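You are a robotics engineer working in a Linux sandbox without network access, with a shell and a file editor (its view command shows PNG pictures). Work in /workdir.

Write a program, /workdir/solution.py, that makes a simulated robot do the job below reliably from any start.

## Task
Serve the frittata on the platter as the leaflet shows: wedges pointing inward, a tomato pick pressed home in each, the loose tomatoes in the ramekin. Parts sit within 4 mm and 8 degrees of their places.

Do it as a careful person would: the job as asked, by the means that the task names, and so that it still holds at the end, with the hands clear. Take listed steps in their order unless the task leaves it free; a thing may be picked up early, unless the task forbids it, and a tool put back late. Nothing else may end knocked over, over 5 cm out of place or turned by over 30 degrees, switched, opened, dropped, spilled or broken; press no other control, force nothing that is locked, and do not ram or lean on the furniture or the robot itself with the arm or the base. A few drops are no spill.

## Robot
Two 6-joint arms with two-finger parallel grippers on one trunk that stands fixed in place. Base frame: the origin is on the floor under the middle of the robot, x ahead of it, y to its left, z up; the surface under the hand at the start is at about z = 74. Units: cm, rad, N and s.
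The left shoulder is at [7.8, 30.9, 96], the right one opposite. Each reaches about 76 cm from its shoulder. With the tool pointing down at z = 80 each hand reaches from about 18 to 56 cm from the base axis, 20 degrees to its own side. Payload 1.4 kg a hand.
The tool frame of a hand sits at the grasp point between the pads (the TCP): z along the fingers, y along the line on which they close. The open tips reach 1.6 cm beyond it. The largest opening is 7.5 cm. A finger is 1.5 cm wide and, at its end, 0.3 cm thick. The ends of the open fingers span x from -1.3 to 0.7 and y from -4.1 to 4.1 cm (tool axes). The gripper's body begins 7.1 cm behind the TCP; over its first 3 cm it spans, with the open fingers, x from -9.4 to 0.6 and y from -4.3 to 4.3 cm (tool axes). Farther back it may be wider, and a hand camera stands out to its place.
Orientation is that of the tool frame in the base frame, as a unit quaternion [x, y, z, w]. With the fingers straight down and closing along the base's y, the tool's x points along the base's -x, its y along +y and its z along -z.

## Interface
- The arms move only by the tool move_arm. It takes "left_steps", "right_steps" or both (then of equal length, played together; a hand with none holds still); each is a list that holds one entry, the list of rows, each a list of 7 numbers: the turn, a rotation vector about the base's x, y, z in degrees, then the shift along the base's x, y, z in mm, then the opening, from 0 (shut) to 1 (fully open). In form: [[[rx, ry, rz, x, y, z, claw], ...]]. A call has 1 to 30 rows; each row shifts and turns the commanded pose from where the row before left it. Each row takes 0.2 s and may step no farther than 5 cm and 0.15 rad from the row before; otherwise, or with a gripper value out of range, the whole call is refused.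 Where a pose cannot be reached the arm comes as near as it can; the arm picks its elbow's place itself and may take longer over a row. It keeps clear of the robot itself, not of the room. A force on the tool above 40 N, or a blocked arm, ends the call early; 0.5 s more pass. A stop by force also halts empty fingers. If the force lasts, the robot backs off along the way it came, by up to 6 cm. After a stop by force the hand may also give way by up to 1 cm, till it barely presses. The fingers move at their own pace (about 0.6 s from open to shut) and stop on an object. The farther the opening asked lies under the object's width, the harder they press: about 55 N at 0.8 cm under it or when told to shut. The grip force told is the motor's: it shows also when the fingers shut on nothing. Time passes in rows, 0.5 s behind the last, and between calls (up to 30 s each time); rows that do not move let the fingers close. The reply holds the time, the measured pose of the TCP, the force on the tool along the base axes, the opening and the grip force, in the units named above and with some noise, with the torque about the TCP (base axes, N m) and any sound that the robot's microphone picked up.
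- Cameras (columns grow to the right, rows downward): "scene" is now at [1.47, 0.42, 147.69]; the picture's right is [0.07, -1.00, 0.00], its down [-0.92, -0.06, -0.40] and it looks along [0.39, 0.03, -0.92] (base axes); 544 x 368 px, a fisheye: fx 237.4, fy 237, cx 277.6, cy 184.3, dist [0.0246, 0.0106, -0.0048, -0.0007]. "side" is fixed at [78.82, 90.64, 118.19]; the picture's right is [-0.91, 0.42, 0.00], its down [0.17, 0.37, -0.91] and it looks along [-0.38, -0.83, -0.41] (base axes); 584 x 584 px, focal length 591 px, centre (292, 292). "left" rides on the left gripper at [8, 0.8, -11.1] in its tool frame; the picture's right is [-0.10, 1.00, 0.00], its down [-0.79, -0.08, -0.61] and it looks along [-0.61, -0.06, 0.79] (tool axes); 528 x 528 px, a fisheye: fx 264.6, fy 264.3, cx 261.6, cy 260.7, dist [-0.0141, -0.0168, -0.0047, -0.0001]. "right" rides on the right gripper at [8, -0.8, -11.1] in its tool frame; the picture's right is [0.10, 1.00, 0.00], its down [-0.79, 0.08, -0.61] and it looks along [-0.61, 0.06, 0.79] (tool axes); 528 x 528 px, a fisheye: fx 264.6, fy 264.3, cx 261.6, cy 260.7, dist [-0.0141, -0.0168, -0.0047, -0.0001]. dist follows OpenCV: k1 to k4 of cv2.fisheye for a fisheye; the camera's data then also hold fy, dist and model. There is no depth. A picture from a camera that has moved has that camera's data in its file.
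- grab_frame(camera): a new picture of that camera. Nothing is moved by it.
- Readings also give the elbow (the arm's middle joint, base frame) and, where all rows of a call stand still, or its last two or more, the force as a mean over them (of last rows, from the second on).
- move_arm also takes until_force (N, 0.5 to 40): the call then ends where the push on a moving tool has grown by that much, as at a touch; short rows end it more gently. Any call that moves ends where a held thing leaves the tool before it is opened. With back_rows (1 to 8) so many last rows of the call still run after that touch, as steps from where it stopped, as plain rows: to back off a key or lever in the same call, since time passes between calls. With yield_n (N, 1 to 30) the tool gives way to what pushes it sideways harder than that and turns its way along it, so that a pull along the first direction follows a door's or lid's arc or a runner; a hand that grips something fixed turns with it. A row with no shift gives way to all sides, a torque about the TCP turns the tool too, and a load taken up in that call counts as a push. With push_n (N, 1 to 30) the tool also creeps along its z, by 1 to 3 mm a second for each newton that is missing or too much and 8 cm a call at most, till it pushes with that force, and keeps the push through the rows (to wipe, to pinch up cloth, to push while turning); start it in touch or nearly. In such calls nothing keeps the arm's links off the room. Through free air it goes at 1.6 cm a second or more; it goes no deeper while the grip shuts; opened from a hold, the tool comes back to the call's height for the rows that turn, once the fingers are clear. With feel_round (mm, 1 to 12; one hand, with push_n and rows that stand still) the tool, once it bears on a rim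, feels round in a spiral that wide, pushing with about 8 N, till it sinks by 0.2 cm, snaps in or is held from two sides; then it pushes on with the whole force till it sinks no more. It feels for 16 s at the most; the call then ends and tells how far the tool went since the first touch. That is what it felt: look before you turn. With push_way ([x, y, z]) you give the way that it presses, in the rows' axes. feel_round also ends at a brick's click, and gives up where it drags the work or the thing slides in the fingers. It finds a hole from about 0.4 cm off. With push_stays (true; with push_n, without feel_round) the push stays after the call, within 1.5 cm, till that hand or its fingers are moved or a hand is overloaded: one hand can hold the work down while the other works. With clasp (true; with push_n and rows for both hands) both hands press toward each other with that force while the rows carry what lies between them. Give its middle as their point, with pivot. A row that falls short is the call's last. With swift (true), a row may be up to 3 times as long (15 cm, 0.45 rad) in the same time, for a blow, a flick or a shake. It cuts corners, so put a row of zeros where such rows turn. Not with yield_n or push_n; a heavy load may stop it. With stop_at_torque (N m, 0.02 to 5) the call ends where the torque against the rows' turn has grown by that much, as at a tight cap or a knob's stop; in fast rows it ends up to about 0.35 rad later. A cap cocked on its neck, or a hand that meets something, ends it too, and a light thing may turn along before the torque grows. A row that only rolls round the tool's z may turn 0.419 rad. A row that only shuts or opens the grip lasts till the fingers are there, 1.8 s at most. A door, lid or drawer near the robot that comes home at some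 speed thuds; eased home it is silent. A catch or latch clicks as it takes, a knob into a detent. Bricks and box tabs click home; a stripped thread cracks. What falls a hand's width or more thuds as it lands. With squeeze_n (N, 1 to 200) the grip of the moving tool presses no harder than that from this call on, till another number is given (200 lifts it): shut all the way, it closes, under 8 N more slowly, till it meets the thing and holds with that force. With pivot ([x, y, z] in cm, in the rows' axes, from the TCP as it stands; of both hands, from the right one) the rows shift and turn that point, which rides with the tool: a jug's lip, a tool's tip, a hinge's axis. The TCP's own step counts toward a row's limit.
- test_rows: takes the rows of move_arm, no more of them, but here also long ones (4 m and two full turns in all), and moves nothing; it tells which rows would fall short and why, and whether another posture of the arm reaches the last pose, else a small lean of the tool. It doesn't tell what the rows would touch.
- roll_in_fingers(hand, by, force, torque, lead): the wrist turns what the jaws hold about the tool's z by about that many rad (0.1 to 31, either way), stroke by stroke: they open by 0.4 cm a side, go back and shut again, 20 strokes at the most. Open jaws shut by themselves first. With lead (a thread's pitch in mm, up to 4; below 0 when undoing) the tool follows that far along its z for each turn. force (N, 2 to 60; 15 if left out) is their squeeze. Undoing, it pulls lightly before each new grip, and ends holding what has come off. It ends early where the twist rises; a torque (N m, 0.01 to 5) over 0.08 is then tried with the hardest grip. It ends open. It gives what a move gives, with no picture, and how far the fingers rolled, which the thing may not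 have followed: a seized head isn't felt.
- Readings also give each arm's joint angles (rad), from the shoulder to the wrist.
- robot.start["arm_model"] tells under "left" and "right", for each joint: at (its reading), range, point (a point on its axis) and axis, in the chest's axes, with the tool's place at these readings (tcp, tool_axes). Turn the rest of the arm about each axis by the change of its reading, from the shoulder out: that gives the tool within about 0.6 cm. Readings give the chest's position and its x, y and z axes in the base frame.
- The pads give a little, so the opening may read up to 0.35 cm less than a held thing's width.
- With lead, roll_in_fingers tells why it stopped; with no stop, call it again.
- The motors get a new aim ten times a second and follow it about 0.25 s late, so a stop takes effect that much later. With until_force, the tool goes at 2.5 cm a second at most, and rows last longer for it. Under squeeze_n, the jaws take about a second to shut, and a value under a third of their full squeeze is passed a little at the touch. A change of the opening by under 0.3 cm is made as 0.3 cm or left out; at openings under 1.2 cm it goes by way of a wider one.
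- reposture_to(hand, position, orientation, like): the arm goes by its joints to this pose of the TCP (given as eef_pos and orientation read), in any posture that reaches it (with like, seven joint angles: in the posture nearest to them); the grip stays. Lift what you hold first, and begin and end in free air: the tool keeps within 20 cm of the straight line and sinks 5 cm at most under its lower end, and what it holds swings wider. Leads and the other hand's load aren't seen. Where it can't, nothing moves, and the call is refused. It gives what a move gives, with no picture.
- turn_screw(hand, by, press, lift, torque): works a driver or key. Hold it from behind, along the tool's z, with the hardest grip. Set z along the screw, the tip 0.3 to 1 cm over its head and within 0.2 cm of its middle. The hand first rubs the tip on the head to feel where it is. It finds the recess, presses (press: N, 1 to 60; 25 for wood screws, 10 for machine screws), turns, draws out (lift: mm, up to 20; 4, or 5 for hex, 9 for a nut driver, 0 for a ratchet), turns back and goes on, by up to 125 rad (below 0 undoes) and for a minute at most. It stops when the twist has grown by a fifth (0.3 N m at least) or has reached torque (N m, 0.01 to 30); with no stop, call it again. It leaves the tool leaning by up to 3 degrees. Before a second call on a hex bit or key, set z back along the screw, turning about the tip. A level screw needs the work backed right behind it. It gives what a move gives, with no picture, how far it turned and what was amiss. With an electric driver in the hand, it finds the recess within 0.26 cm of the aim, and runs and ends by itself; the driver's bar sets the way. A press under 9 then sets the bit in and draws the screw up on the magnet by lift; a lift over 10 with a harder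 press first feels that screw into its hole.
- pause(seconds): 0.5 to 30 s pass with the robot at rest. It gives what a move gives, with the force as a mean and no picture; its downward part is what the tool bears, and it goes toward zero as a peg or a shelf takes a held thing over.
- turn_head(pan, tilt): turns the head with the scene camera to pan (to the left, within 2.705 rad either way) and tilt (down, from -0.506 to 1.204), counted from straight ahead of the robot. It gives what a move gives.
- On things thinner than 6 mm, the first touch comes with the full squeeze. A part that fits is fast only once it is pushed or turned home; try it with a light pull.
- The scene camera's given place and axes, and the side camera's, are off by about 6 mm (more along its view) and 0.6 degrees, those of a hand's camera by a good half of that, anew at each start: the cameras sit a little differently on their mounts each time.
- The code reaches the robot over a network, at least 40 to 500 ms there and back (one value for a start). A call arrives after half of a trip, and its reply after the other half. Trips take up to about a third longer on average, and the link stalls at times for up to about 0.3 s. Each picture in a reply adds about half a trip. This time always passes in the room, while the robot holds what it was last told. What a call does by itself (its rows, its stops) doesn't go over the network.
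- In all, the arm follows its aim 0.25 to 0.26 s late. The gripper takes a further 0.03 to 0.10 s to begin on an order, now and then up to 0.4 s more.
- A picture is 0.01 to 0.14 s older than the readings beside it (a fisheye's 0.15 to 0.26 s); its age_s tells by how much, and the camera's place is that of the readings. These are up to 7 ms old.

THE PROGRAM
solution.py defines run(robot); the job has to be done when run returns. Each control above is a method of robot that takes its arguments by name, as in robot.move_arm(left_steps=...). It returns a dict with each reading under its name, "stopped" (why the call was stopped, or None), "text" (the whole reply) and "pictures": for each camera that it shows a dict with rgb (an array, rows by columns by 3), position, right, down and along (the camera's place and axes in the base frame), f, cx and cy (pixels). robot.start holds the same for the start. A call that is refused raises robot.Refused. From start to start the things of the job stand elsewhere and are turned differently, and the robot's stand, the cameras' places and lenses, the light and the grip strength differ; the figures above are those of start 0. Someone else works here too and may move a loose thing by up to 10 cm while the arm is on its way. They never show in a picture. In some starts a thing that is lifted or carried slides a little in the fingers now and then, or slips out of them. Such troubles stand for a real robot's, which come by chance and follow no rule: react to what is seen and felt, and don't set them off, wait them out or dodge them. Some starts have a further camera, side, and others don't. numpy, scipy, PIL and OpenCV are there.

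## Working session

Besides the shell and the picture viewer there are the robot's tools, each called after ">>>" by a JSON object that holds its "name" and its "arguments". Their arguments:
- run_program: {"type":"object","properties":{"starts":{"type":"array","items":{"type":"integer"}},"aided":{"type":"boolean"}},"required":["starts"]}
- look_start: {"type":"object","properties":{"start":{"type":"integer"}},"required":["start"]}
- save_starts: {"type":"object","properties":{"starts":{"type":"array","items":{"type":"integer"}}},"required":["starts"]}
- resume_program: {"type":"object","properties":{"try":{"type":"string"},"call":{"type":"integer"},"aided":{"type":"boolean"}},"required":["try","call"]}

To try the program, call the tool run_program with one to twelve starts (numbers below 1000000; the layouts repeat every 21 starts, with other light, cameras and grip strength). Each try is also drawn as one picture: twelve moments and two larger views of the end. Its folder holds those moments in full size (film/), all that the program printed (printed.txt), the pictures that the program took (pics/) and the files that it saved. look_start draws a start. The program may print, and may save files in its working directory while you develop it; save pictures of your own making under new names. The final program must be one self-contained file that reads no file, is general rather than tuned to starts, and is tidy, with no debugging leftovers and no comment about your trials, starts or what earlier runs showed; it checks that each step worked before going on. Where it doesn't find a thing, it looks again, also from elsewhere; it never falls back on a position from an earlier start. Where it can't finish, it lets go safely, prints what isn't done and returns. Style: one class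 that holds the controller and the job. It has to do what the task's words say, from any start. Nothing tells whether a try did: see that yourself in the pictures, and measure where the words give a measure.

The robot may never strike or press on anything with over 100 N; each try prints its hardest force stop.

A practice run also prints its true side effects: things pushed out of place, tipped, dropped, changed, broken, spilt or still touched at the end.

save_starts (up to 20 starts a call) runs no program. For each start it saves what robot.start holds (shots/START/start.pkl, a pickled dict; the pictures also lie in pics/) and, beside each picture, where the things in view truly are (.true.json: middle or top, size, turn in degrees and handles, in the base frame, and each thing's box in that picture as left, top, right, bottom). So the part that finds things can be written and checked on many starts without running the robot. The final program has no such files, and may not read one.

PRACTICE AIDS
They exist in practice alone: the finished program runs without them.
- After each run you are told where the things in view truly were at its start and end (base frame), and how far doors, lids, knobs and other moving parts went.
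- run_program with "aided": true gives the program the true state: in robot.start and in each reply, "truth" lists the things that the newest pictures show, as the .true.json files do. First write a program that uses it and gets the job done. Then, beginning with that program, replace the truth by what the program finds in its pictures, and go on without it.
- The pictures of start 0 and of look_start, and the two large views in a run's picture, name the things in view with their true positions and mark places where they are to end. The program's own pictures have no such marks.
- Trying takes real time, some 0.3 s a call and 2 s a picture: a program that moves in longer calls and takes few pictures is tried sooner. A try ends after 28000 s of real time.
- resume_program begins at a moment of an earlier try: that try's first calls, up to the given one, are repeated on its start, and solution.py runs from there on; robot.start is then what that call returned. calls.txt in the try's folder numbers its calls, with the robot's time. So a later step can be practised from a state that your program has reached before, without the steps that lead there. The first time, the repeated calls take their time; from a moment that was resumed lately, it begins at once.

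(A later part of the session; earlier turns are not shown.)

```bash
cd /workdir; cat src/a_geometry.py src/b_views.py
```

```text
"""Serves the frittata as the leaflet shows it.

The hands' cameras survey the table, and the same pictures calibrate the arms. The far side of the
platter is out of reach, so a hand draws it nearer first. The ramekin, the tomatoes, the wedges and
the picks then go onto it in the leaflet's order.
Lengths are in cm, angles in rad, forces in N; a pose is a 4 x 4 matrix in the base frame.
"""
import itertools
import re
from collections import Counter
from types import SimpleNamespace as Record

import cv2
import numpy as np
from scipy import ndimage
from scipy.spatial import ConvexHull
from scipy.spatial.transform import Rotation

HANDS = ("left", "right")
TABLE = 74.0
UP = np.array([0.0, 0.0, 1.0])
DOWNWARD = np.diag([-1.0, 1.0, -1.0])
SECTOR = np.pi / 3
deg = np.radians


# ---------------------------------------------------------------- geometry

def norm(v):
    return np.linalg.norm(v, axis=-1)


def unit(v):
    return np.asarray(v, float) / (norm(v)[..., None] + 1e-12)


def wrap(angle, period=2 * np.pi):
    return (angle + period / 2) % period - period / 2


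def heading(v):
    return np.arctan2(v[..., 1], v[..., 0])


def polar(angle):
    return np.stack([np.cos(angle), np.sin(angle), np.zeros_like(angle)], -1)


def about(axis, angle):
    """Rotation matrices about one of the coordinate axes."""
    out = np.zeros(np.shape(angle) + (3, 3))
    i, j = (axis + 1) % 3, (axis + 2) % 3
    out[..., axis, axis] = 1
    out[..., i, i] = out[..., j, j] = np.cos(angle)
    out[..., j, i] = np.sin(angle)
    out[..., i, j] = -np.sin(angle)
    return out


def turn(vector):
    return Rotation.from_rotvec(vector).as_matrix()


def turn_between(a, b):
    """The least rotation that takes direction a to direction b."""
    return turn(unit(np.cross(a, b)) * np.arccos(np.clip(unit(a) @ unit(b), -1, 1)))


def pose(rotation, position):
    out = np.zeros(np.broadcast_shapes(np.shape(rotation)[:-2], np.shape(position)[:-1]) + (4, 4))
    out[..., :3, :3], out[..., :3, 3], out[..., 3, 3] = rotation, position, 1
    return out


def rot(frame):
    return frame[..., :3, :3]


def pos(frame):
    return frame[..., :3, 3]


def inverse(frame):
    back = np.swapaxes(rot(frame), -1, -2)
    return pose(back, -(back @ frame[..., :3, 3:])[..., 0])


def apply(frame, points):
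    """Points of a frame, given in its parent; many frames take a list of points each."""
    offset = pos(frame) if np.ndim(points) == 1 or frame.ndim == 2 else pos(frame)[..., None, :]
    return np.asarray(points, float) @ np.swapaxes(rot(frame), -1, -2) + offset


def shifted(frame, by):
    return pose(rot(frame), pos(frame) + by)


def nudged(frame, twist):
    """The frame turned about its origin by twist[:3] and shifted by twist[3:]."""
    return pose(turn(twist[:3]) @ rot(frame), pos(frame) + twist[3:])


def twist_to(a, b):
    return np.r_[Rotation.from_matrix(rot(b) @ rot(a).T).as_rotvec(), pos(b) - pos(a)]


def placed(rotation, local, point):
    """Poses with these rotations that bring their own point `local` to `point`."""
    return pose(rotation, point - (rotation @ np.asarray(local, float)[..., None])[..., 0])


def grid(*axes):
    return [a.ravel() for a in np.meshgrid(*axes, indexing="ij")]


def tool_rotation(yaw, bank, tilt):
    """Fingers down; tilt leans them away from the camera, bank lifts one finger over the other."""
    return about(2, yaw) @ about(0, bank) @ about(1, -np.asarray(tilt)) @ DOWNWARD


def backed(tool, height):
    """The tool drawn back between its fingers' faces, as steeply as can be."""
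    closing = tool[..., :3, 1]
    return shifted(tool, height * unit(UP - closing * closing[..., 2:]))


def eased(count):
    t = np.arange(1, count + 1) / count
    return 1 - (1 - t) ** 2 * (1 + 2 * t)


def steady(count):
    steps = np.minimum(np.arange(1, count + 1), np.arange(count, 0, -1)).clip(0, 8)
    return np.cumsum(steps) / steps.sum()


# ---------------------------------------------------------------- arms

STIFFNESS = np.array([80.0, 80.0, 80.0, 10.0, 10.0, 10.0])
FULL_GAP = 7.5
# How an arm departs from its readings: joint offsets, sag per N m, play, the camera's seat, the base's place.
FLAW_MEAN = np.r_[0, -5, -3, -10, 0, 0, 0, 0.85, -0.15, 6, 0, 7, -2, [0] * 14] / 1e3
FLAW_SPREAD = np.r_[8, 8, 8, 35, 30, 30, 0.1, 0.5, 0.6, 3, 8, 5, 1, [0.4] * 5, [5] * 3, [300] * 3, [3000] * 3] / 1e3
# How far a joint trails its command, in mrad: constant, friction, load, friction under load.
LAG_MEAN = np.array([[0, 8, 0, 0], [-2, 10.5, -0.4, 2.4], [-3, 11, 0, 1.5], [0, 19, 0, 3], [0, 19, 0, 0], [0, 16, 0, 0]])
LAG_SPREAD = np.array([2, 3, 0.3, 0.4] * 6)
# At rest only the turntable keeps some of its drive, which holds it to one side of its play.
REST_DRIVE = np.array([0.35, 0, 0, 0, 0, 0])
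# How well the commanded pose is known after the robot has set it to the measured one, in (mm, mrad) squared.
OFFSET_DOUBT = np.diag([2.0, 2, 2, 6, 6, 6]) ** 2
# By how much a joint misses a small step, as it sticks and slips.
JITTER = np.array([1.2, 4, 5, 4, 3, 3]) / 1e3


def read_arm(start, hand):
    """The arm's dimensions and limits: a turntable, three parallel joints, a side joint and a roll."""
    model, used = start["arm_model"][hand], [0, 1, 3, 4, 5, 6]
    chest = np.round(start["chest position"], 1)
    point, axis, at = (np.array(model[key], float)[used] for key in ("point", "axis", "at"))
    point += chest
    tool, outward = np.array(model["tool_axes"]).T, np.cross(axis[1], UP)
    sign = np.sign([axis[0, 2], 1, 1, 1, axis[4] @ outward, -axis[5] @ tool[:, 2]])
    forearm = point[3] - point[2]
    bend = at[1] + at[2] - np.arctan2(forearm @ outward, forearm[2])
    zero = np.array([0, 0, bend, -bend, np.pi / 2, 0])
    reach = np.linalg.lstsq(np.c_[axis[4], -axis[5]], point[5] - point[4], rcond=None)[0][0]
    wrist = point[4] + reach * axis[4]
    limits = (np.array(model["range"])[used] - zero[:, None]) * sign[:, None]
    arm = Record(name=hand, base=np.r_[point[0, :2], point[1, 2]], flaws=FLAW_MEAN, slack=np.zeros(6),
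                 low=limits.min(1), high=limits.max(1),
                 links=[(point[1] - point[0]) @ outward, norm(point[2] - point[1]), norm(forearm), norm(wrist - point[3])],
                 tcp=(np.array(model["tcp"]) + chest - wrist) @ tool)
    # Whatever the flaws are, together they leave the fingertips within millimetres of their reading at the start.
    q = (at - zero) * sign
    lever = 100 * jacobian(arm, q)[:3]
    drift = np.hstack([lever, lever * joint_loads(arm, q), np.zeros((3, 12)), np.eye(3)])
    arm.flaws = arm.flaw_mean = np.r_[FLAW_MEAN[:24], -drift @ FLAW_MEAN]
    arm.flaw_hold = np.diag(FLAW_SPREAD ** -2) + drift.T @ drift / 0.3 ** 2
    return arm


def skeleton(arm, q):
    """Shoulder, elbow, end of the forearm, wrist and the tool's pose."""
    outward, pitch = polar(q[..., 0]), np.cumsum(q[..., 1:4], -1)
    joints = [arm.base + arm.flaws[24:] + arm.links[0] * outward]
    for i in range(3):
        along = np.sin(pitch[..., i, None]) * outward + np.cos(pitch[..., i, None]) * UP
        joints.append(joints[-1] + arm.links[i + 1] * along)
    rotation = (about(2, q[..., 0]) @ about(1, pitch[..., 2] - np.pi) @ about(0, q[..., 4])
                @ about(2, q[..., 5]) @ DOWNWARD)
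    return (*joints, pose(rotation, joints[-1] + rotation @ arm.tcp))


def tool_pose(arm, q):
    return skeleton(arm, q)[-1]


def joint_angles(arm, tool):
    wrist = pos(tool) - rot(tool) @ arm.tcp - arm.base - arm.flaws[24:]
    yaw = heading(wrist)
    m = about(2, -yaw) @ rot(tool) @ DOWNWARD
    pitch = np.arctan2(m[..., 0, 2], m[..., 2, 2]) + np.pi
    offset, upper, fore, link = arm.links
    x = norm(wrist[..., :2]) - offset - link * np.sin(pitch)
    z = wrist[..., 2] - link * np.cos(pitch)
    elbow = np.arccos(np.clip((x * x + z * z - upper ** 2 - fore ** 2) / (2 * upper * fore), -1, 1))
    shoulder = np.arctan2(x, z) - np.arctan2(fore * np.sin(elbow), upper + fore * np.cos(elbow))
    return np.stack([yaw, shoulder, elbow, pitch - shoulder - elbow, -np.arcsin(np.clip(m[..., 1, 2], -1, 1)),
                     np.arctan2(m[..., 1, 0], m[..., 1, 1])], -1)


def read_angles(arm, tool):
    """The joint angles that belong to a pose as the robot reports it."""
    return joint_angles(arm, shifted(tool, arm.flaws[24:]))


def joint_room(arm, q):
    """How far the joints are from their stops and the elbow from being stretched; below 0 is too near."""
    return np.minimum(np.minimum(q - arm.low, arm.high - q).min(-1) - 0.09, q[..., 2] - 0.28)


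def joint_loads(arm, q):
    """The torque of gravity on each joint, in N m."""
    shoulder, elbow, end, wrist, tool = skeleton(arm, q)
    centres = np.array([(shoulder + elbow) / 2, (elbow + end) / 2, (end + wrist) / 2, wrist + rot(tool) @ [0.3, 0, 5.5]])
    weights = np.outer([1.3, 1.0, 0.45, 0.9], -0.0981 * UP)
    across = polar(q[0] + np.pi / 2)
    side = about(2, q[0]) @ about(1, q[1:4].sum() - np.pi)[:, 0]
    hinges = [(shoulder, across, 0), (elbow, across, 1), (end, across, 2), (wrist, side, 3), (wrist, -tool[:3, 2], 3)]
    return np.array([0] + [np.cross(centres[i:] - at, weights[i:]).sum(0) @ axis for at, axis, i in hinges])


def joint_flaws(flaws, loads, way):
    """True joint angles less their readings."""
    return flaws[:6] + flaws[6:12] * loads + flaws[12:18] * way


def jacobian(arm, q, point=(0, 0, 0)):
    """Per joint: the shift of a point of the tool in m, then the tool's turn in its own axes."""
    here, there = tool_pose(arm, q), tool_pose(arm, q + 1e-4 * np.eye(6))
    shift = (apply(there, point) - apply(here, point)) / 100
    return np.hstack([shift, Rotation.from_matrix(rot(here).T @ rot(there)).as_rotvec()]).T * 1e4


def trim(arm, q, goal, point):
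    """A small step toward a pose, judged at a point of the tool, by only those joints that are worth their jitter."""
    tool, weights = tool_pose(arm, q), np.array([1, 1, 0.5, 3, 3, 3])
    lack = weights * np.r_[apply(goal, point) - apply(tool, point), twist_to(tool, goal)[:3] @ rot(tool)]
    levers = (weights * [100, 100, 100, 1, 1, 1])[:, None] * jacobian(arm, q, point)
    choices = np.array(list(itertools.product((0, 1), repeat=6)))
    steps = np.linalg.pinv(levers * choices[:, None]) @ lack
    return steps[np.argmin(norm(lack - steps @ levers.T) ** 2 + choices @ (norm(levers.T) * JITTER) ** 2 + norm(steps) ** 2)]


def lag_terms(arm, q, way):
    """What the trailing of the joints is linear in: their friction, and an offset of the commanded pose."""
    loads, terms = joint_loads(arm, q), np.zeros((6, 30))
    for j in range(6):
        terms[j, 4 * j:4 * j + 4] = 1, way[j], loads[j], way[j] * abs(loads[j])
    jac = jacobian(arm, q)
    terms[:, 24:] = np.linalg.solve(jac.T @ jac + 1e-4 * np.eye(6), jac.T)
    return terms


def command_for(arm, reading, drive):
    """The command under which the joints stand at a reading, driven by these shares of their friction."""
    return reading + lag_terms(arm, reading, drive) @ arm.lag / 1e3


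# ---------------------------------------------------------------- shapes

def ring(radius, z, count=32):
    return radius * polar(np.arange(count) * 2 * np.pi / count) + z * UP


def convex(points, tint=None, radius=None, hollow=False):
    """A convex part; one with a tint is looked for in pictures, one with a radius is a ball."""
    points = np.asarray(points, float)
    middle = points.mean(0)
    return Record(points=points, tint=tint, radius=radius, hollow=hollow, middle=middle, size=norm(points - middle).max(),
                  planes=np.unique(ConvexHull(points).equations.round(4), axis=0))


def ball(radius, tint=None, at=0.0):
    rings = [ring(radius * np.cos(a), radius * np.sin(a), 10) for a in deg([-75, -45, -15, 15, 45, 75])]
    return convex(at + np.vstack(rings), tint, radius)


def prism(corners, bottom, top, tint=None):
    return convex([[x, y, z] for z in (bottom, top) for x, y in corners], tint)


def dish(low_radius, bottom, high_radius, top, tint, count):
    return convex(np.vstack([ring(low_radius, bottom, count), ring(high_radius, top, count)]), tint, hollow=True)


def slab(length, width, height, corner, tint):
    arcs = [(np.sign(np.cos(a)) * (length / 2 - corner) + corner * np.cos(a), np.sign(np.sin(a)) * (width / 2 - corner) + corner * np.sin(a))
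            for a in deg(np.add.outer([0, 90, 180, 270], [1, 30, 60, 89]).ravel())]
    return prism(arcs, 0, height, tint)


def pick_parts(at):
    """A tomato, the green slice under it, the stick and its knob."""
    return [ball(1.17, "red", at), convex(at + np.vstack([ring(1.33, -1.82), ring(1.33, -1.28)]), "green"),
            convex(at + np.vstack([ring(0.14, 3.3, 6), ring(0.14, -2.9, 6), PICK_TIP])), ball(0.35, None, at + 3.37 * UP)]


RIM = 14.71
FLOOR = 0.8
WEDGE_PLACE = 9.08
# Half of a wedge's outline, at mid height and at its faces; the edges between are rounded off.
WEDGE_OUTLINE = np.array([[(-4.32, 0.05), (-4.18, 0.235), (3.85, 2.485), (4.02, 2.39), (4.27, 1.2), (4.36, 0)],
                          [(-4.23, 0.01), (-4.13, 0.15), (3.8, 2.4), (3.94, 2.34), (4.18, 1.2), (4.27, 0)]])
HOLE = np.array([1.35, 0.0, 1.3])
HEEL = np.array([4.2, 0.0, -1.3])
PICK_TIP = np.array([0.0, 0.0, -3.85])
PICK_SEAT = HOLE + 1.85 * UP
SHAPES = {
    "platter": [dish(13.85, 0.2, RIM, 1.63, "white", 120), dish(3.72, FLOOR, 3.72, 1.3, None, 32)],
    "board": [slab(23.6, 22.6, 1.2, 2.0, "brown")],
    "holder": [slab(8.8, 15.0, 2.5, 0.6, "brown")],
    "tray": [slab(4.8, 21.8, 0.6, 1.6, "white")],
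    "ramekin": [dish(3.5, 0.07, 4.3, 3.34, "blue", 48)],
    "tomato": [ball(1.17, "red")],
    "wedge": [convex([(x, side * y, z) for i, z in ((1, -1.24), (0, -1.15), (0, 1.18), (1, 1.27))
                      for x, y in WEDGE_OUTLINE[i] for side in (1, -1)], "egg")],
    "pick": pick_parts(0.0),
}
PIERCED_WEDGE = SHAPES["wedge"] + pick_parts(PICK_SEAT)
# Hollow things as lines in their section (radius, height, radius, height, half thickness).
SECTIONS = {"platter": [(0, 0.4, 13.5, 0.4, 0.35), (13.8, 0.3, 14.35, 1.2, 0.38), (3.88, 0.4, 3.88, 1.0, 0.2)],
            "ramekin": [(0, 0.2, 3.2, 0.2, 0.2), (3.2, 0.2, 4.1, 3.2, 0.2)]}

# A finger from its tip backward: z, front edge, back edge, thickness.
FINGER = np.array([[1.6, 0.55, 0.0, 0.3], [0.9, 0.62, -0.7, 0.38], [0.0, 0.7, -1.7, 0.5], [-0.8, 0.75, -2.55, 0.7],
                   [-2.0, 0.8, -3.9, 1.25], [-3.5, 0.9, -5.5, 1.95], [-5.0, 1.0, -8.5, 2.6], [-6.5, 1.0, -9.0, 2.6]])
PAD = np.array([0.05, 0.0, 1.0])
FINGERTIP = np.array([0.2, 0.0, 1.3])
FINGER_PARTS = [(side, convex([[x, side * y, z] for z, front, back, thick in rows for x in (front, back) for y in (0, thick)]))
                for side in (1, -1) for rows in (FINGER[:4], FINGER[3:6], FINGER[5:] * [1, 1, 0.6, 1])]
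FINGER_EDGES = np.array([[np.interp(-z, -FINGER[:, 0], FINGER[:, i]), 0, z] for i in (1, 2) for z in np.arange(1.6, -2.5, -0.1)])
PALM_PARTS = [prism([(-9.4, -4.5), (-9.4, 4.5), (0.9, 4.5), (0.9, -4.5)], -10, -6.5), prism(ring(3.2, 0, 12)[:, :2] - [4.4, 0], -20, -8)]
< truncated lines 344-407 >
...rt.planes[:, 3]).max(1) for part in thing.parts], 0)


def parts_of(things):
    return [(part, thing.pose) for thing in things for part in thing.parts]


def corners(thing):
    return np.vstack([part.points for part in thing.parts])


def pierced(thing):
    return len(thing.parts) == len(PIERCED_WEDGE)



# ---------------------------------------------------------------- pictures

# A pixel is described by how yellow, how red and how bright it is; a tint is a direction in that space.
TINTS = {"red": (0, 1, 0), "egg": (1, -1.5, 0), "green": (0.4, -1, 0), "blue": (-1, 0, -0.2), "white": (-1, 0, 0),
         "brown": (0, 4, -0.1)}
# By how much a tint must exceed the table's to count at all, and to count in full.
RAMPS = {"red": (0.3, 0.6), "egg": (0.08, 0.25), "green": (0.04, 0.14), "blue": (0.5, 0.65), "white": (0.06, 0.18),
         "brown": (0.05, 0.3)}
LENS_CIRCLE = 272
JOINT_SLACK = 0.0025
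EDGE_DOUBT = 0.8


def camera_pose(picture):
    axes = np.array([picture[key] for key in ("right", "down", "along")]).T
    return pose(Rotation.from_matrix(axes).as_matrix(), picture["position"])


def make_view(picture, arm, other):
    """A picture of a hand's camera, with its colours, its place and how far the robot lets it see."""
    red, green, blue = cv2.split(np.log(cv2.GaussianBlur(picture["rgb"].astype(np.float32), (0, 0), 0.7) + 4))
    view = Record(arm=arm, rgb=picture["rgb"], colour=cv2.merge([(red + green) / 2 - blue, red - green, (red + green + blue) / 3]),
                  focal=np.array([picture["f"], picture["fy"]]), centre=np.array([picture["cx"], picture["cy"]]),
                  dist=picture["dist"], reading=read_angles(arm, camera_pose(picture) @ inverse(arm.seat)),
                  way=arm.way, slack=np.zeros(6))
    view.loads = joint_loads(arm, view.reading)
    view.tool, view.eye = mounted(view, arm.flaws)
    height, width = view.rgb.shape[:2]
    pixels = np.stack(np.meshgrid(np.arange(1, width, 2.0), np.arange(1, height, 2.0)), -1)
    rays = rays_of(view, pixels.reshape(-1, 2))
    depth = np.where(norm(pixels - view.centre).ravel() < LENS_CIRCLE, np.inf, 0)
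    for part, frame in hand_parts(view.tool, arm.gap) + hand_parts(true_pose(other), other.gap):
        depth = np.minimum(depth, entry(part, frame, pos(view.eye), rays, 0.2))
    mount = apply(true_pose(other), [[2, 0, -12], [8, 0, -12]]), (3, 3)
    for spheres in (link_spheres(arm, view.reading), link_spheres(other, true_angles(other)), mount):
        for centre, radius in zip(*spheres):
            depth = np.minimum(depth, ball_entry(centre - pos(view.eye), radius + 0.5, rays))
    view.depth = np.pad(depth.reshape(pixels.shape[:2])[2:-2, 2:-2], 2).astype(np.float32)
    return view


def mounted(view, flaws):
    """The poses of the tool and of the camera, had the arm these flaws."""
    tool = tool_pose(view.arm, view.reading + joint_flaws(flaws, view.loads, view.way) + view.slack)
    tool = shifted(tool, flaws[24:] - view.arm.flaws[24:])
    return tool, tool @ view.arm.seat @ pose(turn(flaws[18:21]), flaws[21:24])


def remount(views):
    """Forgets what a fit has told of the hands' own places in these views."""
    for view in views:
        view.slack = np.zeros(6)
        view.tool, view.eye = mounted(view, view.arm.flaws)


def lens(view, angle):
    return 1 + np.polyval([*view.dist[::-1], 0], angle ** 2)


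def project(view, points):
    local = (points - pos(view.eye)) @ rot(view.eye)
    aside = norm(local[..., :2]) + 1e-9
    angle = np.arctan2(aside, local[..., 2])
    return local[..., :2] * (angle * lens(view, np.minimum(angle, 1.2)) / aside)[..., None] * view.focal + view.centre


def rays_of(view, pixels):
    flat = (pixels - view.centre) / view.focal
    angle = bent = norm(flat)
    for _ in range(4):
        angle = bent / lens(view, np.minimum(angle, 1.2))
    return np.c_[unit(flat) * np.sin(angle)[:, None], np.cos(angle)] @ rot(view.eye).T


def sample(image, pixels, mode=cv2.INTER_LINEAR):
    """The image's values at any array of pixels."""
    count = pixels.size // 2
    rows = np.resize((pixels - 0.5).astype(np.float32), (count // 512 + 1, 512, 2))
    values = cv2.remap(image, rows, None, mode, borderMode=cv2.BORDER_REPLICATE)
    return values.reshape(-1, *image.shape[2:])[:count].reshape(pixels.shape[:-1] + image.shape[2:]).astype(np.float32)


def ball_entry(centre, radius, rays):
    along = rays @ centre
    inside = radius ** 2 - centre @ centre + along ** 2
    return np.where((inside > 0) & (along > 0), along - np.sqrt(np.abs(inside)), np.inf)


def entry(part, frame, eye, rays, pad=0.0):
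    """How far rays from the eye go until they enter the part."""
    eye, rays = apply(inverse(frame), eye), rays @ rot(frame)
    if part.radius:
        return ball_entry(part.middle - eye, part.radius + pad, rays)
    out = np.full(len(rays), np.inf)
    aside = part.middle - eye
    near = norm(np.cross(rays, aside)) < part.size + pad + 0.5
    slope = rays[near] @ part.planes[:, :3].T + 1e-9
    cut = -(part.planes[:, :3] @ eye + part.planes[:, 3] - pad) / slope
    first, last = np.where(slope < 0, cut, 0).max(1, initial=0), np.where(slope > 0, cut, np.inf).min(1, initial=np.inf)
    through_opening = part.hollow & (np.abs(eye[2] + first * rays[near, 2] - part.points[:, 2].max() - pad) < 0.01)
    out[near] = np.where(first < last, np.where(through_opening, last, first), np.inf)
    return out


def in_sight(view, points, blockers=(), pad=0.03):
    """The pixels of points, and which of the points neither the robot nor a blocking part hides."""
    pixels, away = project(view, points), points - pos(view.eye)
    seen = sample(view.depth, pixels / 2, cv2.INTER_NEAREST) > norm(away)
    for part, frame in blockers:
        if seen.any():
            seen[seen] = entry(part, frame, pos(view.eye), unit(away[seen]), pad) > norm(away[seen])
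    return pixels, seen


def outline(part, eye):
    """Points on the part's silhouette as seen from the eye, with their tangents."""
    count = int(np.clip(14 * part.size + 20, 36, 130))
    ahead = unit(part.middle - eye)
    right = unit(np.cross(ahead, [0.3, 0.5, 0.8]))
    down = np.cross(ahead, right)
    if part.radius:
        sine, circle = min(part.radius / norm(part.middle - eye), 1), ring(1, 0, count)[:, :2]
        return (part.middle + part.radius * (np.sqrt(1 - sine ** 2) * circle @ [right, down] - sine * ahead),
                circle @ [down, -right])
    away = part.points - eye
    flat = away @ np.c_[right, down] / np.maximum(away @ ahead, 0.01)[:, None]
    hull = part.points[cv2.convexHull(flat.astype(np.float32), returnPoints=False)[:, 0]]
    sides = np.roll(hull, -1, 0) - hull
    ends = np.r_[0, np.cumsum(norm(unit(hull + sides - eye) - unit(hull - eye)))]
    spots = (np.arange(count) + 0.5) / count * ends[-1]
    k = np.searchsorted(ends, spots) - 1
    return hull[k] + sides[k] * ((spots - ends[k]) / np.diff(ends)[k])[:, None], unit(sides[k])


def peaks(responses, steps):
    """Where each row has its maximum, between samples, and how high that is."""
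    i, rows = np.clip(responses.argmax(1), 1, len(steps) - 2), np.arange(len(responses))
    before, top, after = responses[rows, i - 1], responses[rows, i], responses[rows, i + 1]
    return steps[i] + np.clip((before - after) / np.minimum(2 * (before - 2 * top + after), -1e-9), -1, 1) * (steps[1] - steps[0]), top


def shade(view, tint, pixels):
    """How strongly pixels show a tint, with no heed to shades that lie far beyond its range."""
    low, high = RAMPS[tint]
    return np.clip((sample(view.colour, pixels) - view.arm.table) @ TINTS[tint], 2 * low - high, 2 * high - low)


def find_edges(view, tint, pixels, normals, width):
    """Along each normal: the offset at which the tint ends, and how sharply it does."""
    steps = np.arange(-2.5 * width - 2, 2.5 * width + 2.01, 0.5)
    lines = pixels[:, None] + steps[:, None] * normals[:, None]
    lines = lines + np.array([-1, 0, 1])[:, None, None, None] * (normals[:, None, ::-1] * [1, -1])
    shades, rgb = shade(view, tint, lines).mean(0), sample(view.rgb, lines).mean(0)
    drop = np.pad(shades[:, :-6] - shades[:, 6:], ((0, 0), (3, 3)))
    rough, strength = peaks(drop * np.exp(-0.5 * (steps / (1.5 * width)) ** 2), steps)
    change = np.pad(norm(rgb[:, :-4] - rgb[:, 4:]), ((0, 0), (2, 2)))
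    return peaks(change * np.exp(-0.5 * ((steps - rough[:, None]) / 1.5) ** 2), steps)[0], strength


def best_shift(view, pieces, reach):
    """The shift in the picture, within reach, that lays the pieces of an outline best on the edges of their tints."""
    shifts = np.stack(grid(*[np.arange(-reach, reach + 1, 2.0)] * 2), -1)
    drop = np.hstack([shade(view, tint, pixels + shifts[:, None] - 3 * normals) - shade(view, tint, pixels + shifts[:, None] + 3 * normals)
                      for _, pixels, normals, tint in pieces])
    return shifts[np.argmax(np.clip(drop, -0.3, 0.3).mean(1) - 0.03 * (norm(shifts) / reach) ** 2)]


def trace(view, thing, width, others=(), reach=0):
    """The visible outline of a thing: its own points, where the picture shows them, the normals, the contrast."""
    eye, own = apply(inverse(thing.pose), pos(view.eye)), [part for part in thing.parts if part.tint]
    pieces = []
    for part in own:
        points, tangents = outline(part, eye)
        spot = unit(apply(thing.pose, part.middle) - pos(view.eye))
        blockers = [(other, thing.pose) for other in own if other is not part]
        for other, frame in others:
            away = apply(frame, other.middle) - pos(view.eye)
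            if norm(np.cross(away, spot)) < other.size + part.size * norm(away) / norm(part.middle - eye) + 0.5:
                blockers.append((other, frame))
        pixels, seen = in_sight(view, apply(thing.pose, points), blockers, 0.025 * width)
        normals = unit(project(view, apply(thing.pose, points + 0.02 * tangents)) - pixels)[:, ::-1] * [1, -1]
        normals *= np.sign((normals * (pixels - project(view, apply(thing.pose, part.middle)))).sum(1))[:, None]
        if seen.any():
            pieces.append((points[seen], pixels[seen], normals[seen], part.tint))
    if sum(len(piece[0]) for piece in pieces) < 10:
        return None
    points, pixels, normals = (np.concatenate([piece[i] for piece in pieces]) for i in range(3))
    shift = best_shift(view, pieces, reach) if reach else 0
    offsets, strength = np.hstack([find_edges(view, tint, at + shift, out, width) for _, at, out, tint in pieces])
    return Record(view=view, thing=thing, points=points, pixels=pixels + shift + offsets[:, None] * normals,
                  normals=normals, strength=strength)


def misses(sighting):
    """By how many pixels the outline misses the edges, and how that changes as its points move."""
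    points = apply(sighting.thing.pose, sighting.points)
    errors = ((project(sighting.view, points + np.vstack([[0, 0, 0], 1e-3 * np.eye(3)])[:, None]) - sighting.pixels) * sighting.normals).sum(-1)
    return errors[0], points, (errors[1:] - errors[0]).T * 1e3


def on_edge(sighting):
    errors, _, slopes = misses(sighting)
    return (np.abs(errors) < 0.9 + 0.04 * norm(slopes)) & (sighting.strength > 0.08)


def adjust(views, things, widths, others=(), reach=0, arms=()):
    """Fits the poses of things to their outlines in the views; given arms, it fits their flaws as well.

    Each thing is held to thing.anchor with thing.hold, a weight matrix on its twist. It gets thing.due,
    the number of its outline's points in sight, thing.shown, those that lie on an edge, their share, thing.match,
    and thing.sides, the number of views that bear it out.
    """
    spans = [slice(6 * i, 6 * i + 6) for i in range(len(things))]
    first = 6 * len(things)
    flaw_spans = {arm.name: np.arange(27) + first + 27 * i for i, arm in enumerate(arms)}
    slack_spans = [np.arange(6) + first + 27 * len(arms) + 6 * i for i in range(len(views) if arms else 0)]
    size = first + 27 * len(arms) + 6 * len(slack_spans)
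    for width in widths:
        sightings = [(i, j, trace(view, thing, width, parts_of([t for t in [*things, *others] if t is not thing]), reach))
                     for i, view in enumerate(views) for j, thing in enumerate(things)]
        sightings = [entry for entry in sightings if entry[2]]
        for loose in (8, 3, 1.5, 1, 1) if reach else (2, 1, 1):
            normal, pull = 1e-6 * np.eye(size), np.zeros(size)
            for thing, span in zip(things, spans):
                normal[span, span] += thing.hold
                pull[span] -= thing.hold @ twist_to(thing.anchor, thing.pose)
            for arm in arms:
                span = flaw_spans[arm.name]
                normal[np.ix_(span, span)] += arm.flaw_hold
                pull[span] -= arm.flaw_hold @ (arm.flaws - arm.flaw_mean)
            levers = []
            for view, span in zip(views, slack_spans):
                normal[span, span] += JOINT_SLACK ** -2
                pull[span] -= view.slack / JOINT_SLACK ** 2
                lever = np.array([twist_to(view.eye, mounted(view, view.arm.flaws + step)[1]) for step in 1e-5 * np.eye(27)]).T * 1e5
                levers.append(np.hstack([lever, lever[:, :6]]))
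            for i, j, sighting in sightings:
                errors, points, slopes = misses(sighting)
                terms, index = np.hstack([np.cross(points - pos(things[j].pose), slopes), slopes]), np.r_[spans[j]]
                if arms:
                    terms = np.hstack([terms, -np.hstack([np.cross(points - pos(views[i].eye), slopes), slopes]) @ levers[i]])
                    index = np.r_[index, flaw_spans[views[i].arm.name], slack_spans[i]]
                weights = np.clip(sighting.strength / 0.15, 0, 1) / (1 + (errors / (0.6 * width * loose)) ** 2) / width ** 2
                # A whole outline may be found a little too wide or too narrow, which tells nothing of its distance.
                weights = np.diag(weights) - np.outer(weights, weights) / (weights.sum() + EDGE_DOUBT ** -2)
                normal[np.ix_(index, index)] += terms.T @ weights @ terms
                pull[index] -= terms.T @ weights @ errors
            step = np.linalg.solve(normal, pull)
            for thing, span in zip(things, spans):
                thing.pose = nudged(thing.pose, step[span])
            for arm in arms:
                arm.flaws = arm.flaws + step[flaw_spans[arm.name]]
            for view, span in zip(views, slack_spans):
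                view.slack = view.slack + step[span]
                view.tool, view.eye = mounted(view, view.arm.flaws)
        reach = 0
    for thing in things:
        hits = [on_edge(sighting) for _, _, sighting in sightings if sighting.thing is thing]
        thing.shown, thing.due = sum(hit.sum() for hit in hits), sum(len(hit) for hit in hits)
        thing.match, thing.sides = thing.shown / max(thing.due, 1), sum(hit.sum() > 9 and hit.mean() > 0.5 for hit in hits)
    return sightings
```

```bash
cd /workdir; cat src/b_wfind.py src/c_room.py
```

```text
# ---------------------------------------------------------------- finding things

CELL = 0.4
TURN_TIE = 0.02
MAP = np.stack(np.meshgrid(np.arange(20, 90, CELL), np.arange(-64, 74, CELL), [TABLE], indexing="ij"), -1)[:, :, 0]
EVERYWHERE = np.ones(MAP.shape[:2], bool)
COUNTS = {"platter": 1, "board": 1, "holder": 1, "tray": 1, "ramekin": 1, "tomato": 4, "wedge": 6, "pick": 6}
FIXTURES = ("platter", "board", "holder", "tray")
# The heights above the table at which the origin of a thing lies when it rests flat.
RESTS = {"ramekin": (0, FLOOR), "tomato": (1.19, 1.19 + FLOOR, 1.59 + FLOOR), "pick": (1.19,), "wedge": (1.3, 1.3 + FLOOR, 2.5)}
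LEAST_MATCH = {"wedge": 0.72, "tomato": 0.7, "ramekin": 0.6}
ON_ITS_SIDE = about(0, np.pi / 2) @ about(2, deg(15.6))
YAWS = about(2, deg(np.arange(0, 360, 10)))
# How a kind is searched for: the levels at which the views are merged, the heights of its origin, its rotations.
SEARCHES = {
    "platter": ((1.0,), (0,), YAWS[:1]), "ramekin": ((1.0, 2.6), (0,), YAWS[:1]), "board": ((1.1,), (0,), YAWS[:18]),
    "holder": ((2.3,), (0,), YAWS[:18]), "tray": ((0.5,), (0,), YAWS[:18]),
    "tomato": (np.arange(1.2, 6, 0.8), np.arange(1.2, 6, 0.8), YAWS[:1]),
    "wedge": ((0.7, 1.9, 3.1, 4.3), (1.3, 2.5), np.concatenate([YAWS, YAWS @ ON_ITS_SIDE])),
}


def tie(thing, tilt, yaw, aside, height, anchor=None):
    """Says how well the pose of a thing is known."""
    thing.anchor = thing.pose if anchor is None else anchor
    thing.hold = np.diag(np.array([tilt, tilt, yaw, aside, aside, height]) ** -2.0)
    return thing


def make_thing(kind, frame):
    thing = Record(kind=kind, parts=SHAPES[kind], pose=frame, match=0.0, shown=0, due=0, sides=0, tries=0,
                   home=False, inspected=False, hole_seen=False)
    return tie(thing, *{"wedge": (0.2, 0.3, 2, 0.8), "pick": (0.3, 0.3, 2, 0.8), "tomato": (0.01, 0.01, 2, 0.8),
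                        "ramekin": (0.03, 0.01, 2, 0.4)}.get(kind, (0.002, 0.2, 3, 0.02)))


def let_rest(thing, height=0.8):
    """Ties a thing to the surface under it if it seems to lie flat on it, and else loosely to its height."""
    rests = TABLE + np.array(RESTS.get(thing.kind, [0]))
    rest = rests[np.argmin(np.abs(rests - thing.pose[2, 3]))]
    rolls = thing.kind in ("tomato", "pick")
    if thing.kind == "pick":
        # Its knob lies on the table at the lowest.
        axis, slope = thing.pose[:3, 2], -0.26 - 0.3 * max(thing.pose[2, 3] - rests[0], 0)
        if axis[2] < slope:
            thing.pose = pose(turn_between(axis, polar(heading(axis)) + slope * UP) @ rot(thing.pose), pos(thing.pose))
    tilt, yaw = {"tomato": (0.001, 0.001), "ramekin": (0.05, 0.001), "platter": (0.05, 0.001)}.get(thing.kind, (0.3, 0.3))
    near = abs(rest - max(thing.pose[2, 3], rests[0])) < (0.4 if thing.kind == "ramekin" else 0.22)
    if near and (rolls or thing.pose[2, 2] > np.cos(deg(4))):
        level = rot(thing.pose) if rolls else about(2, heading(thing.pose[:3, 0]))
        return tie(thing, tilt if rolls else 0.003, yaw, 2, 0.03, pose(level, [*thing.pose[:2, 3], rest]))
    return tie(thing, tilt, yaw, 2, height)


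def fall(thing):
    """How far a thing falls when it is let go."""
    rests = TABLE + np.array(RESTS[thing.kind])
    return 0 if on_its_side(thing) else thing.pose[2, 3] - rests[rests < thing.pose[2, 3] + 0.3].max(initial=rests[0])


def table_colour(views):
    """The colour of the table in one camera; most of the near half of the map is bare."""
    colours = []
    for view in views:
        pixels, seen = in_sight(view, MAP[5:105:3, 50:290:3])
        colours.append(sample(view.colour, pixels[seen]))
    return np.median(np.concatenate(colours), 0)


def shares(views, points, tint, blockers=()):
    """The share of the views that show a tint at each point; near and steep views count most."""
    total, weights = 0, 1e-4
    for view in views:
        pixels, seen = in_sight(view, points, blockers)
        away, colour = points - pos(view.eye), sample(view.colour, pixels) - view.arm.table
        weight = seen * (np.abs(away[..., 2]) + 2) / norm(away) ** 2
        total, weights = total + weight * np.interp(colour @ TINTS[tint], RAMPS[tint], (0, 1)), weights + weight
    return total / weights


def likely_poses(layers, kind, rotations, heights):
    """Poses at which a shape fills a volume of shares, with little around it: clusters of rivals, best first."""
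    part = SHAPES[kind][0]
    steps = CELL * np.arange(-int(part.size / CELL) - 4, int(part.size / CELL) + 5)
    patch = np.stack(np.meshgrid(steps, steps, [0], indexing="ij"), -1)[:, :, 0]
    frames, scores = [], []
    for rotation, height in itertools.product(rotations, heights):
        local = np.array([patch + (level - height) * UP for level in layers]) @ rotation
        depth = (local @ part.planes[:, :3].T + part.planes[:, 3]).max(-1)
        inside, around = (depth < 0) & (depth > -3), (depth > 0.2) & (depth < 1.3)
        around &= (np.array(list(layers)) > height + (part.points @ rotation[2]).min())[:, None, None]
        if inside.any():
            kernels = inside / inside.sum() - 0.8 * around / around.sum()
            scores.append(sum(cv2.filter2D(share, -1, kernel, borderType=cv2.BORDER_CONSTANT) for share, kernel in zip(layers.values(), kernels)))
            frames.append(pose(rotation, height * UP))
    scores, frames = np.array(scores), np.array(frames)
    best = scores.max(0)
    tops = np.argwhere((best == ndimage.maximum_filter(best, 7)) & (best > 0.1))
    clusters = []
    for i, j in sorted(tops, key=lambda top: -best[tuple(top)]):
        window = np.s_[max(i - 5, 0):i + 6, max(j - 5, 0):j + 6]
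        local = scores[:, window[0], window[1]].reshape(len(frames), -1)
        rivals = []
        for k in np.argsort(-local.max(1)):
            frame = shifted(frames[k], MAP[window].reshape(-1, 3)[local[k].argmax()])
            if local[k].max() < 0.75 * best[i, j] or len(rivals) == 4:
                break
            if all(norm(twist_to(frame, rival) * [2, 2, 2, 0.6, 0.6, 1]) > 1 for rival in rivals):
                rivals.append(frame)
        clusters.append(rivals)
    return clusters


def pick_through(views, centre, blockers=()):
    """The pose of a pick with its tomato here that best explains the green around it, and how green that is."""
    yaw, rise = grid(deg(np.arange(0, 360, 10)), deg([-90, -65, -40, -15, 10, 35, 60, 90]))
    frames = pose(about(2, yaw) @ about(1, np.pi / 2 - rise), centre)
    slices = apply(frames, np.vstack([ring(1.1, -1.55, 12), ring(0.5, -1.8, 4)]))
    green = shares(views, slices, "green", [*blockers, (SHAPES["tomato"][0], frames[0])]).mean(-1)
    return frames[green.argmax()], green.max()


def fitted(views, kind, frames, others):
    """The thing that fits the views best, from these first guesses at its pose."""
    rivals = []
    for frame in frames:
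        rivals.append(make_thing(kind, frame))
        if kind in FIXTURES:
            adjust(views, rivals[-1:], (6, 4), others, reach=24)
        adjust(views, rivals[-1:], (4, 2, 1.2), others, reach=6)
        if rivals[-1].match > 0.8:
            break
    return max(rivals, key=lambda thing: thing.match * thing.shown ** 0.25)


def candidates(views, kind, known=(), area=EVERYWHERE):
    """Clusters of poses in an area of the map at which the views suggest a further thing of this kind."""
    (levels, heights, rotations), tint = SEARCHES[kind], SHAPES[kind][0].tint
    alike = [(part, frame) for part, frame in parts_of(known) if part.tint == tint]
    layers = {level: np.zeros(area.shape, np.float32) for level in levels}
    for level, layer in layers.items():
        layer[area] = shares(views, MAP[area] + level * UP, tint, alike)
    return likely_poses(layers, kind, rotations, heights)


def find_things(views, known, area=EVERYWHERE):
    """The things in the views that are not among the known ones."""
    things = list(known)
    for kinds in (("ramekin",), ("wedge",), ("board",), ("holder",), ("tray",), ("tomato", "pick")):
        clusters = candidates(views, kinds[0], things, area) if any(missing(things, kind) for kind in kinds) else []
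        for rivals in clusters[:40]:
            if any(missing(things, kind) for kind in kinds) and not taken(things, kinds[0], rivals[0]):
                thing = fitted(views, kinds[0], rivals, things)
                if "pick" in kinds:
                    frame, green = pick_through(views, pos(thing.pose), parts_of(things))
                    thing = fitted(views, "pick", [frame], things) if green > 0.35 else thing
                if missing(things, thing.kind) and plausible(views, thing, things):
                    thing.pose = let_rest(thing).anchor
                    things.append(thing)
    return things[len(known):]


def missing(things, kind):
    return COUNTS[kind] - sum(thing.kind == kind or (kind == "pick" and pierced(thing)) for thing in things)


def taken(things, kind, frame):
    """Whether a thing of this kind would lie in one of the things."""
    middle = apply(frame, [SHAPES[kind][0].middle])
    size, round_thing = SHAPES[kind][0].size, kind in ("tomato", "pick")
    return any(distance_to(thing, middle)[0] < (0.9 if round_thing else 0.2)
               or (thing.kind == kind and norm(pos(thing.pose) - pos(frame)) < 0.6 * size)
               for thing in things if round_thing or thing.kind not in ("tomato", "pick"))


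def plausible(views, thing, others):
    """Whether a fitted thing lies on the edges, is filled with its tint and has a place of its own."""
    part = thing.parts[0]
    inner = apply(thing.pose, part.middle + 0.75 * (part.points - part.middle))
    filled = shares(views, inner, part.tint, parts_of(others)).mean() if thing.kind in ("wedge", "tomato") else 1
    return (thing.match > LEAST_MATCH.get(thing.kind, 0.5) and thing.sides > 1 and filled > 0.55
            and -0.5 < apply(thing.pose, part.points)[:, 2].min() - TABLE < 4 and not taken(others, thing.kind, thing.pose))


def align_ribs(views, platter, others):
    """Turns the model of the platter onto its ribs, which show as light strips between dark lines. Faint ones tell only of a large turn."""
    turns = deg(np.arange(-31, 31.1, 0.5))
    rib, radius = grid(np.arange(6) * SECTOR, np.arange(6.0, 13.5))
    tops, aside = radius[:, None] * polar(turns[:, None] + rib) + 1.2 * UP, 0.4 * polar(turns[:, None] + rib + np.pi / 2)
    contrast = 0
    for view in views:
        pixels, seen = in_sight(view, apply(platter.pose, np.array([tops, tops + aside, tops - aside])), parts_of(others))
        middle, left, right = sample(view.colour, pixels)[..., 2]
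        contrast += (np.clip(2 * np.minimum(middle - left, middle - right), -0.1, 0.4) * seen.all(0)).sum(1)
    (found,), (strength,) = peaks(contrast[None], turns)
    if strength > 3 or (strength > 1 and abs(found) > deg(4.5)):
        platter.pose = platter.pose @ pose(about(2, found), np.zeros(3))


def hole_depth(views, frame, others):
    """How much darker than its surroundings the spot of the hole is on a wedge in this pose; 0 if no view shows it."""
    spots = HOLE + np.vstack([[0, 0, 0], ring(0.13, 0, 6)])[:, None] + np.vstack([[0, 0, 0], ring(0.55, 0, 8)])
    total, weights = 0, 0.02
    for view in views:
        pixels, seen = in_sight(view, apply(frame, spots), parts_of(others))
        light, away = sample(view.colour, pixels)[..., 2], pos(view.eye) - apply(frame, HOLE)
        weight = seen.all() * max(unit(away) @ frame[:3, 2] - 0.25, 0) * (20 / norm(away)) ** 2
        total, weights = total + weight * (np.percentile(light[:, 1:], 25, axis=1) - light[:, 0]).max(), weights + weight
    return total / weights


def among(thing, things):
    return any(thing is other for other in things)


def but(things, *left_out):
    return [thing for thing in things if not among(thing, left_out)]


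def hold_still(thing, loose, leeway=0.1):
    """Ties a thing to its pose, so that a single view moves it across the line of sight but not along it."""
    if loose:
        return let_rest(thing, min(4 * leeway, 0.8))
    if thing.kind in FIXTURES:
        return tie(thing, 0.001, 0.001, leeway, 0.01, let_rest(thing).anchor)
    return tie(thing, 0.2 * leeway, 0.2 * leeway, leeway, 0.05)


def pin_depth(thing, view):
    """Ties the turn of what is between a hand's pads and its distance from the camera; one picture may tell too little of them."""
    pad = apply(view.tool, PAD)
    sight = unit(pad - pos(view.eye))
    lever = np.r_[np.cross(pad - pos(thing.pose), sight), sight]
    thing.hold = thing.hold + np.outer(lever, lever) / 0.03 ** 2 + np.diag([1, 1, 1, 0, 0, 0]) / TURN_TIE ** 2
    return thing


def find_platter(views, things, arms):
    """Fits the platter and the arms' flaws to the views, where it was or else where they suggest; tells whether it is there."""
    known = [thing for thing in things if thing.kind == "platter"]
    for platter in known or [make_thing("platter", rivals[0]) for rivals in candidates(views, "platter")[:6]]:
        adjust(views, [platter], (6, 4, 2.5, 1.5), but(things, platter), reach=30, arms=arms)
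        if known or (platter.match > 0.45 and platter.sides > 3):
            things[:] = [platter, *but(things, platter)]
            return True
        for arm in arms:
            arm.flaws = arm.flaw_mean
        remount(views)
    return False


def make_out(views, things, arms):
    """Adds what the views show to the things; the better the things are known, the better the arms' flaws are."""
    for _ in range(4 if find_platter(views, things, arms) else 0):
        new = find_things(views, things)
        things += new
        rough = [thing for thing in things if thing.kind in FIXTURES[1:]]
        for widths in (2, 1.2, 1), (1,):
            adjust(views, [let_rest(thing) for thing in but(things, *rough)], widths, rough, arms=arms)
        adjust(views, rough, (3, 2, 1.2), but(things, *rough), reach=6)
        if not new or not any(missing(things, kind) for kind in COUNTS):
            break


def vanished(thing, things):
    """Whether the last fit of a known thing had it in sight and did not find it, or found one of the others."""
    if thing.kind not in FIXTURES and taken(but(things, thing), thing.kind, thing.pose):
        return True
    return thing.due > 16 and thing.match < 0.6 * LEAST_MATCH.get(thing.kind, 0.6)


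def clearly_seen(thing):
    return thing.shown > 14 and thing.match > 0.8 * LEAST_MATCH.get(thing.kind, 0.6)


def still_there(views, things):
    """Those of the things that the views show where they were."""
    for thing in things:
        adjust(views, [hold_still(thing, not thing.home)], (3, 1.5), but(things, thing), reach=6)
    return [thing for thing in things if not vanished(thing, things)]


# ---------------------------------------------------------------- obstacles

TALL = 30.0
BODY_MIDDLE, BODY_HALF = np.array([0.0, 0.0, 80.0]), np.array([18.0, 46.5, 9.0])


def unknown_heights():
    """What is taken for granted before the survey: the room above the middle of the table is free."""
    return np.where((MAP[..., 0] > 72) | (MAP[..., 1] < -43.5), TALL, 8.0)


def strangeness(view, things):
    """For each pixel, from 0 to 1: how unlike wood its colour is, and the same with dark patches counted in."""
    yellow, red, light = np.moveaxis(view.colour - view.arm.table, -1, 0)
    coloured = np.max([-yellow / 0.14, -red / 0.07, (yellow - np.maximum(red, 0)) / 0.2, red / 0.35], 0)
    dark = cv2.morphologyEx(light, cv2.MORPH_BLACKHAT, np.ones((35, 35))) / 0.4
    known = np.zeros(light.shape, np.uint8)
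    for part, frame in parts_of(things):
        cv2.fillPoly(known, [np.int32(project(view, apply(frame, outline(part, apply(inverse(frame), pos(view.eye)))[0])))], 1)
    return np.clip(2 * np.dstack([coloured, np.maximum(coloured, dark)]) - 1.3, 0, 1) * (1 - cv2.dilate(known, np.ones((5, 5))))[..., None]


def map_heights(views, things):
    """The height of whatever else stands on the table: up to where many views see bare wood through it."""
    heights, left = np.zeros(MAP.shape[:2] + (2,)), np.ones(MAP.shape[:2], bool)
    for part, frame in parts_of(things):
        spots = (apply(frame, part.points) - MAP[0, 0])[:, 1::-1] / CELL
        left &= cv2.fillConvexPoly(np.zeros(left.shape), cv2.convexHull(np.int32(spots.round())), 1) == 0
    left = np.dstack([ndimage.binary_erosion(left, iterations=2, border_value=1)] * 2)
    blockers = parts_of(thing for thing in things if thing.kind in ("ramekin", "wedge"))
    images = [strangeness(view, things) for view in views]
    for level in np.r_[0.8:8:0.8, 9:TALL:2]:
        cells = left[..., 1].copy()
        points, covered, total, weights = MAP[cells] + level * UP, 0, 0, 1e-4
        for view, image in zip(views, images):
            pixels, seen = in_sight(view, points, blockers)
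            weight = (seen / norm(points - pos(view.eye)))[:, None]
            total, weights = total + weight * sample(image, pixels), weights + weight
            covered += in_sight(view, points)[1][:, None]
        left[cells] &= np.where(covered > 1, total > 0.6 * weights, unknown_heights()[cells][:, None] > level)
        left = ndimage.binary_opening(left, np.ones((2, 2, 1)))
        heights[left] = level + (0.8 if level < 8 else 2)
    # The robot's own body shows behind the map's near edge. What is merely dark and flat is a shadow.
    heights[:10] = heights[10]
    return np.where(heights[..., 1] > 3.5, heights[..., 1], heights[..., 0])


def distance_field(heights):
    """The distance to the nearest obstacle, up to 7 cm, in layers above the table."""
    flat = np.array([cv2.distanceTransform((heights <= z).astype(np.uint8), cv2.DIST_L2, 5) for z in np.arange(0, TALL, CELL)])
    flat = np.clip((flat - 1) * CELL, -CELL, 7)
    field = flat.copy()
    for i in range(1, int(7 / CELL)):
        field[i:] = np.minimum(field[i:], np.hypot(flat[:-i], (i - 0.5) * CELL))
    return np.moveaxis(field, 0, -1)


def room_around(scene, points, radii=0.0):
    """The distance from points or spheres to the mapped obstacles, the robot's body, the things and the table.

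    The table's top is known best of all, so it counts as a little farther off than it is.
    """
    flat = points.reshape(-1, 3)
    room = ndimage.map_coordinates(scene.field, ((flat - MAP[0, 0]) / CELL).T, order=1, mode="nearest")
    room = np.minimum(room, (np.abs(flat - BODY_MIDDLE) - BODY_HALF).max(1) - 1.5)
    low = np.flatnonzero(flat[:, 2] < TABLE + 13)
    for thing in scene.things:
        span = max(norm(part.middle) + part.size for part in thing.parts) + 4
        near = low[norm(flat[low] - pos(thing.pose)) < span]
        room[near] = np.minimum(room[near], distance_to(thing, flat[near]))
    return np.minimum(room.reshape(points.shape[:-1]) - radii, np.maximum(2 * (points[..., 2] - radii - TABLE) + 0.1, -1))


def clearance(scene, arm, q, gap, load=None):
    """For each posture, the least room around the hand, the links and the points of a load, given in the tool's frame.

    The other arm counts as parked.
    """
    tools, (links, radii) = tool_pose(arm, q), link_spheres(arm, q)
    points, radii = [hand_points(tools, gap), links], np.r_[HAND[:, 3], radii]
    if load is not None:
        points, radii = points + [apply(tools, load)], np.r_[radii, np.zeros(len(load))]
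    return np.minimum(room_around(scene, np.concatenate(points, -2), radii).min(-1), apart(arm_spheres(arm, q), arm.rival) - 6.5)


def apart(spheres, other_spheres):
    (mine, my_radii), (theirs, their_radii) = spheres, other_spheres
    return (norm(mine[..., :, None, :] - theirs[..., None, :, :]) - my_radii[:, None] - their_radii).min((-1, -2))
```

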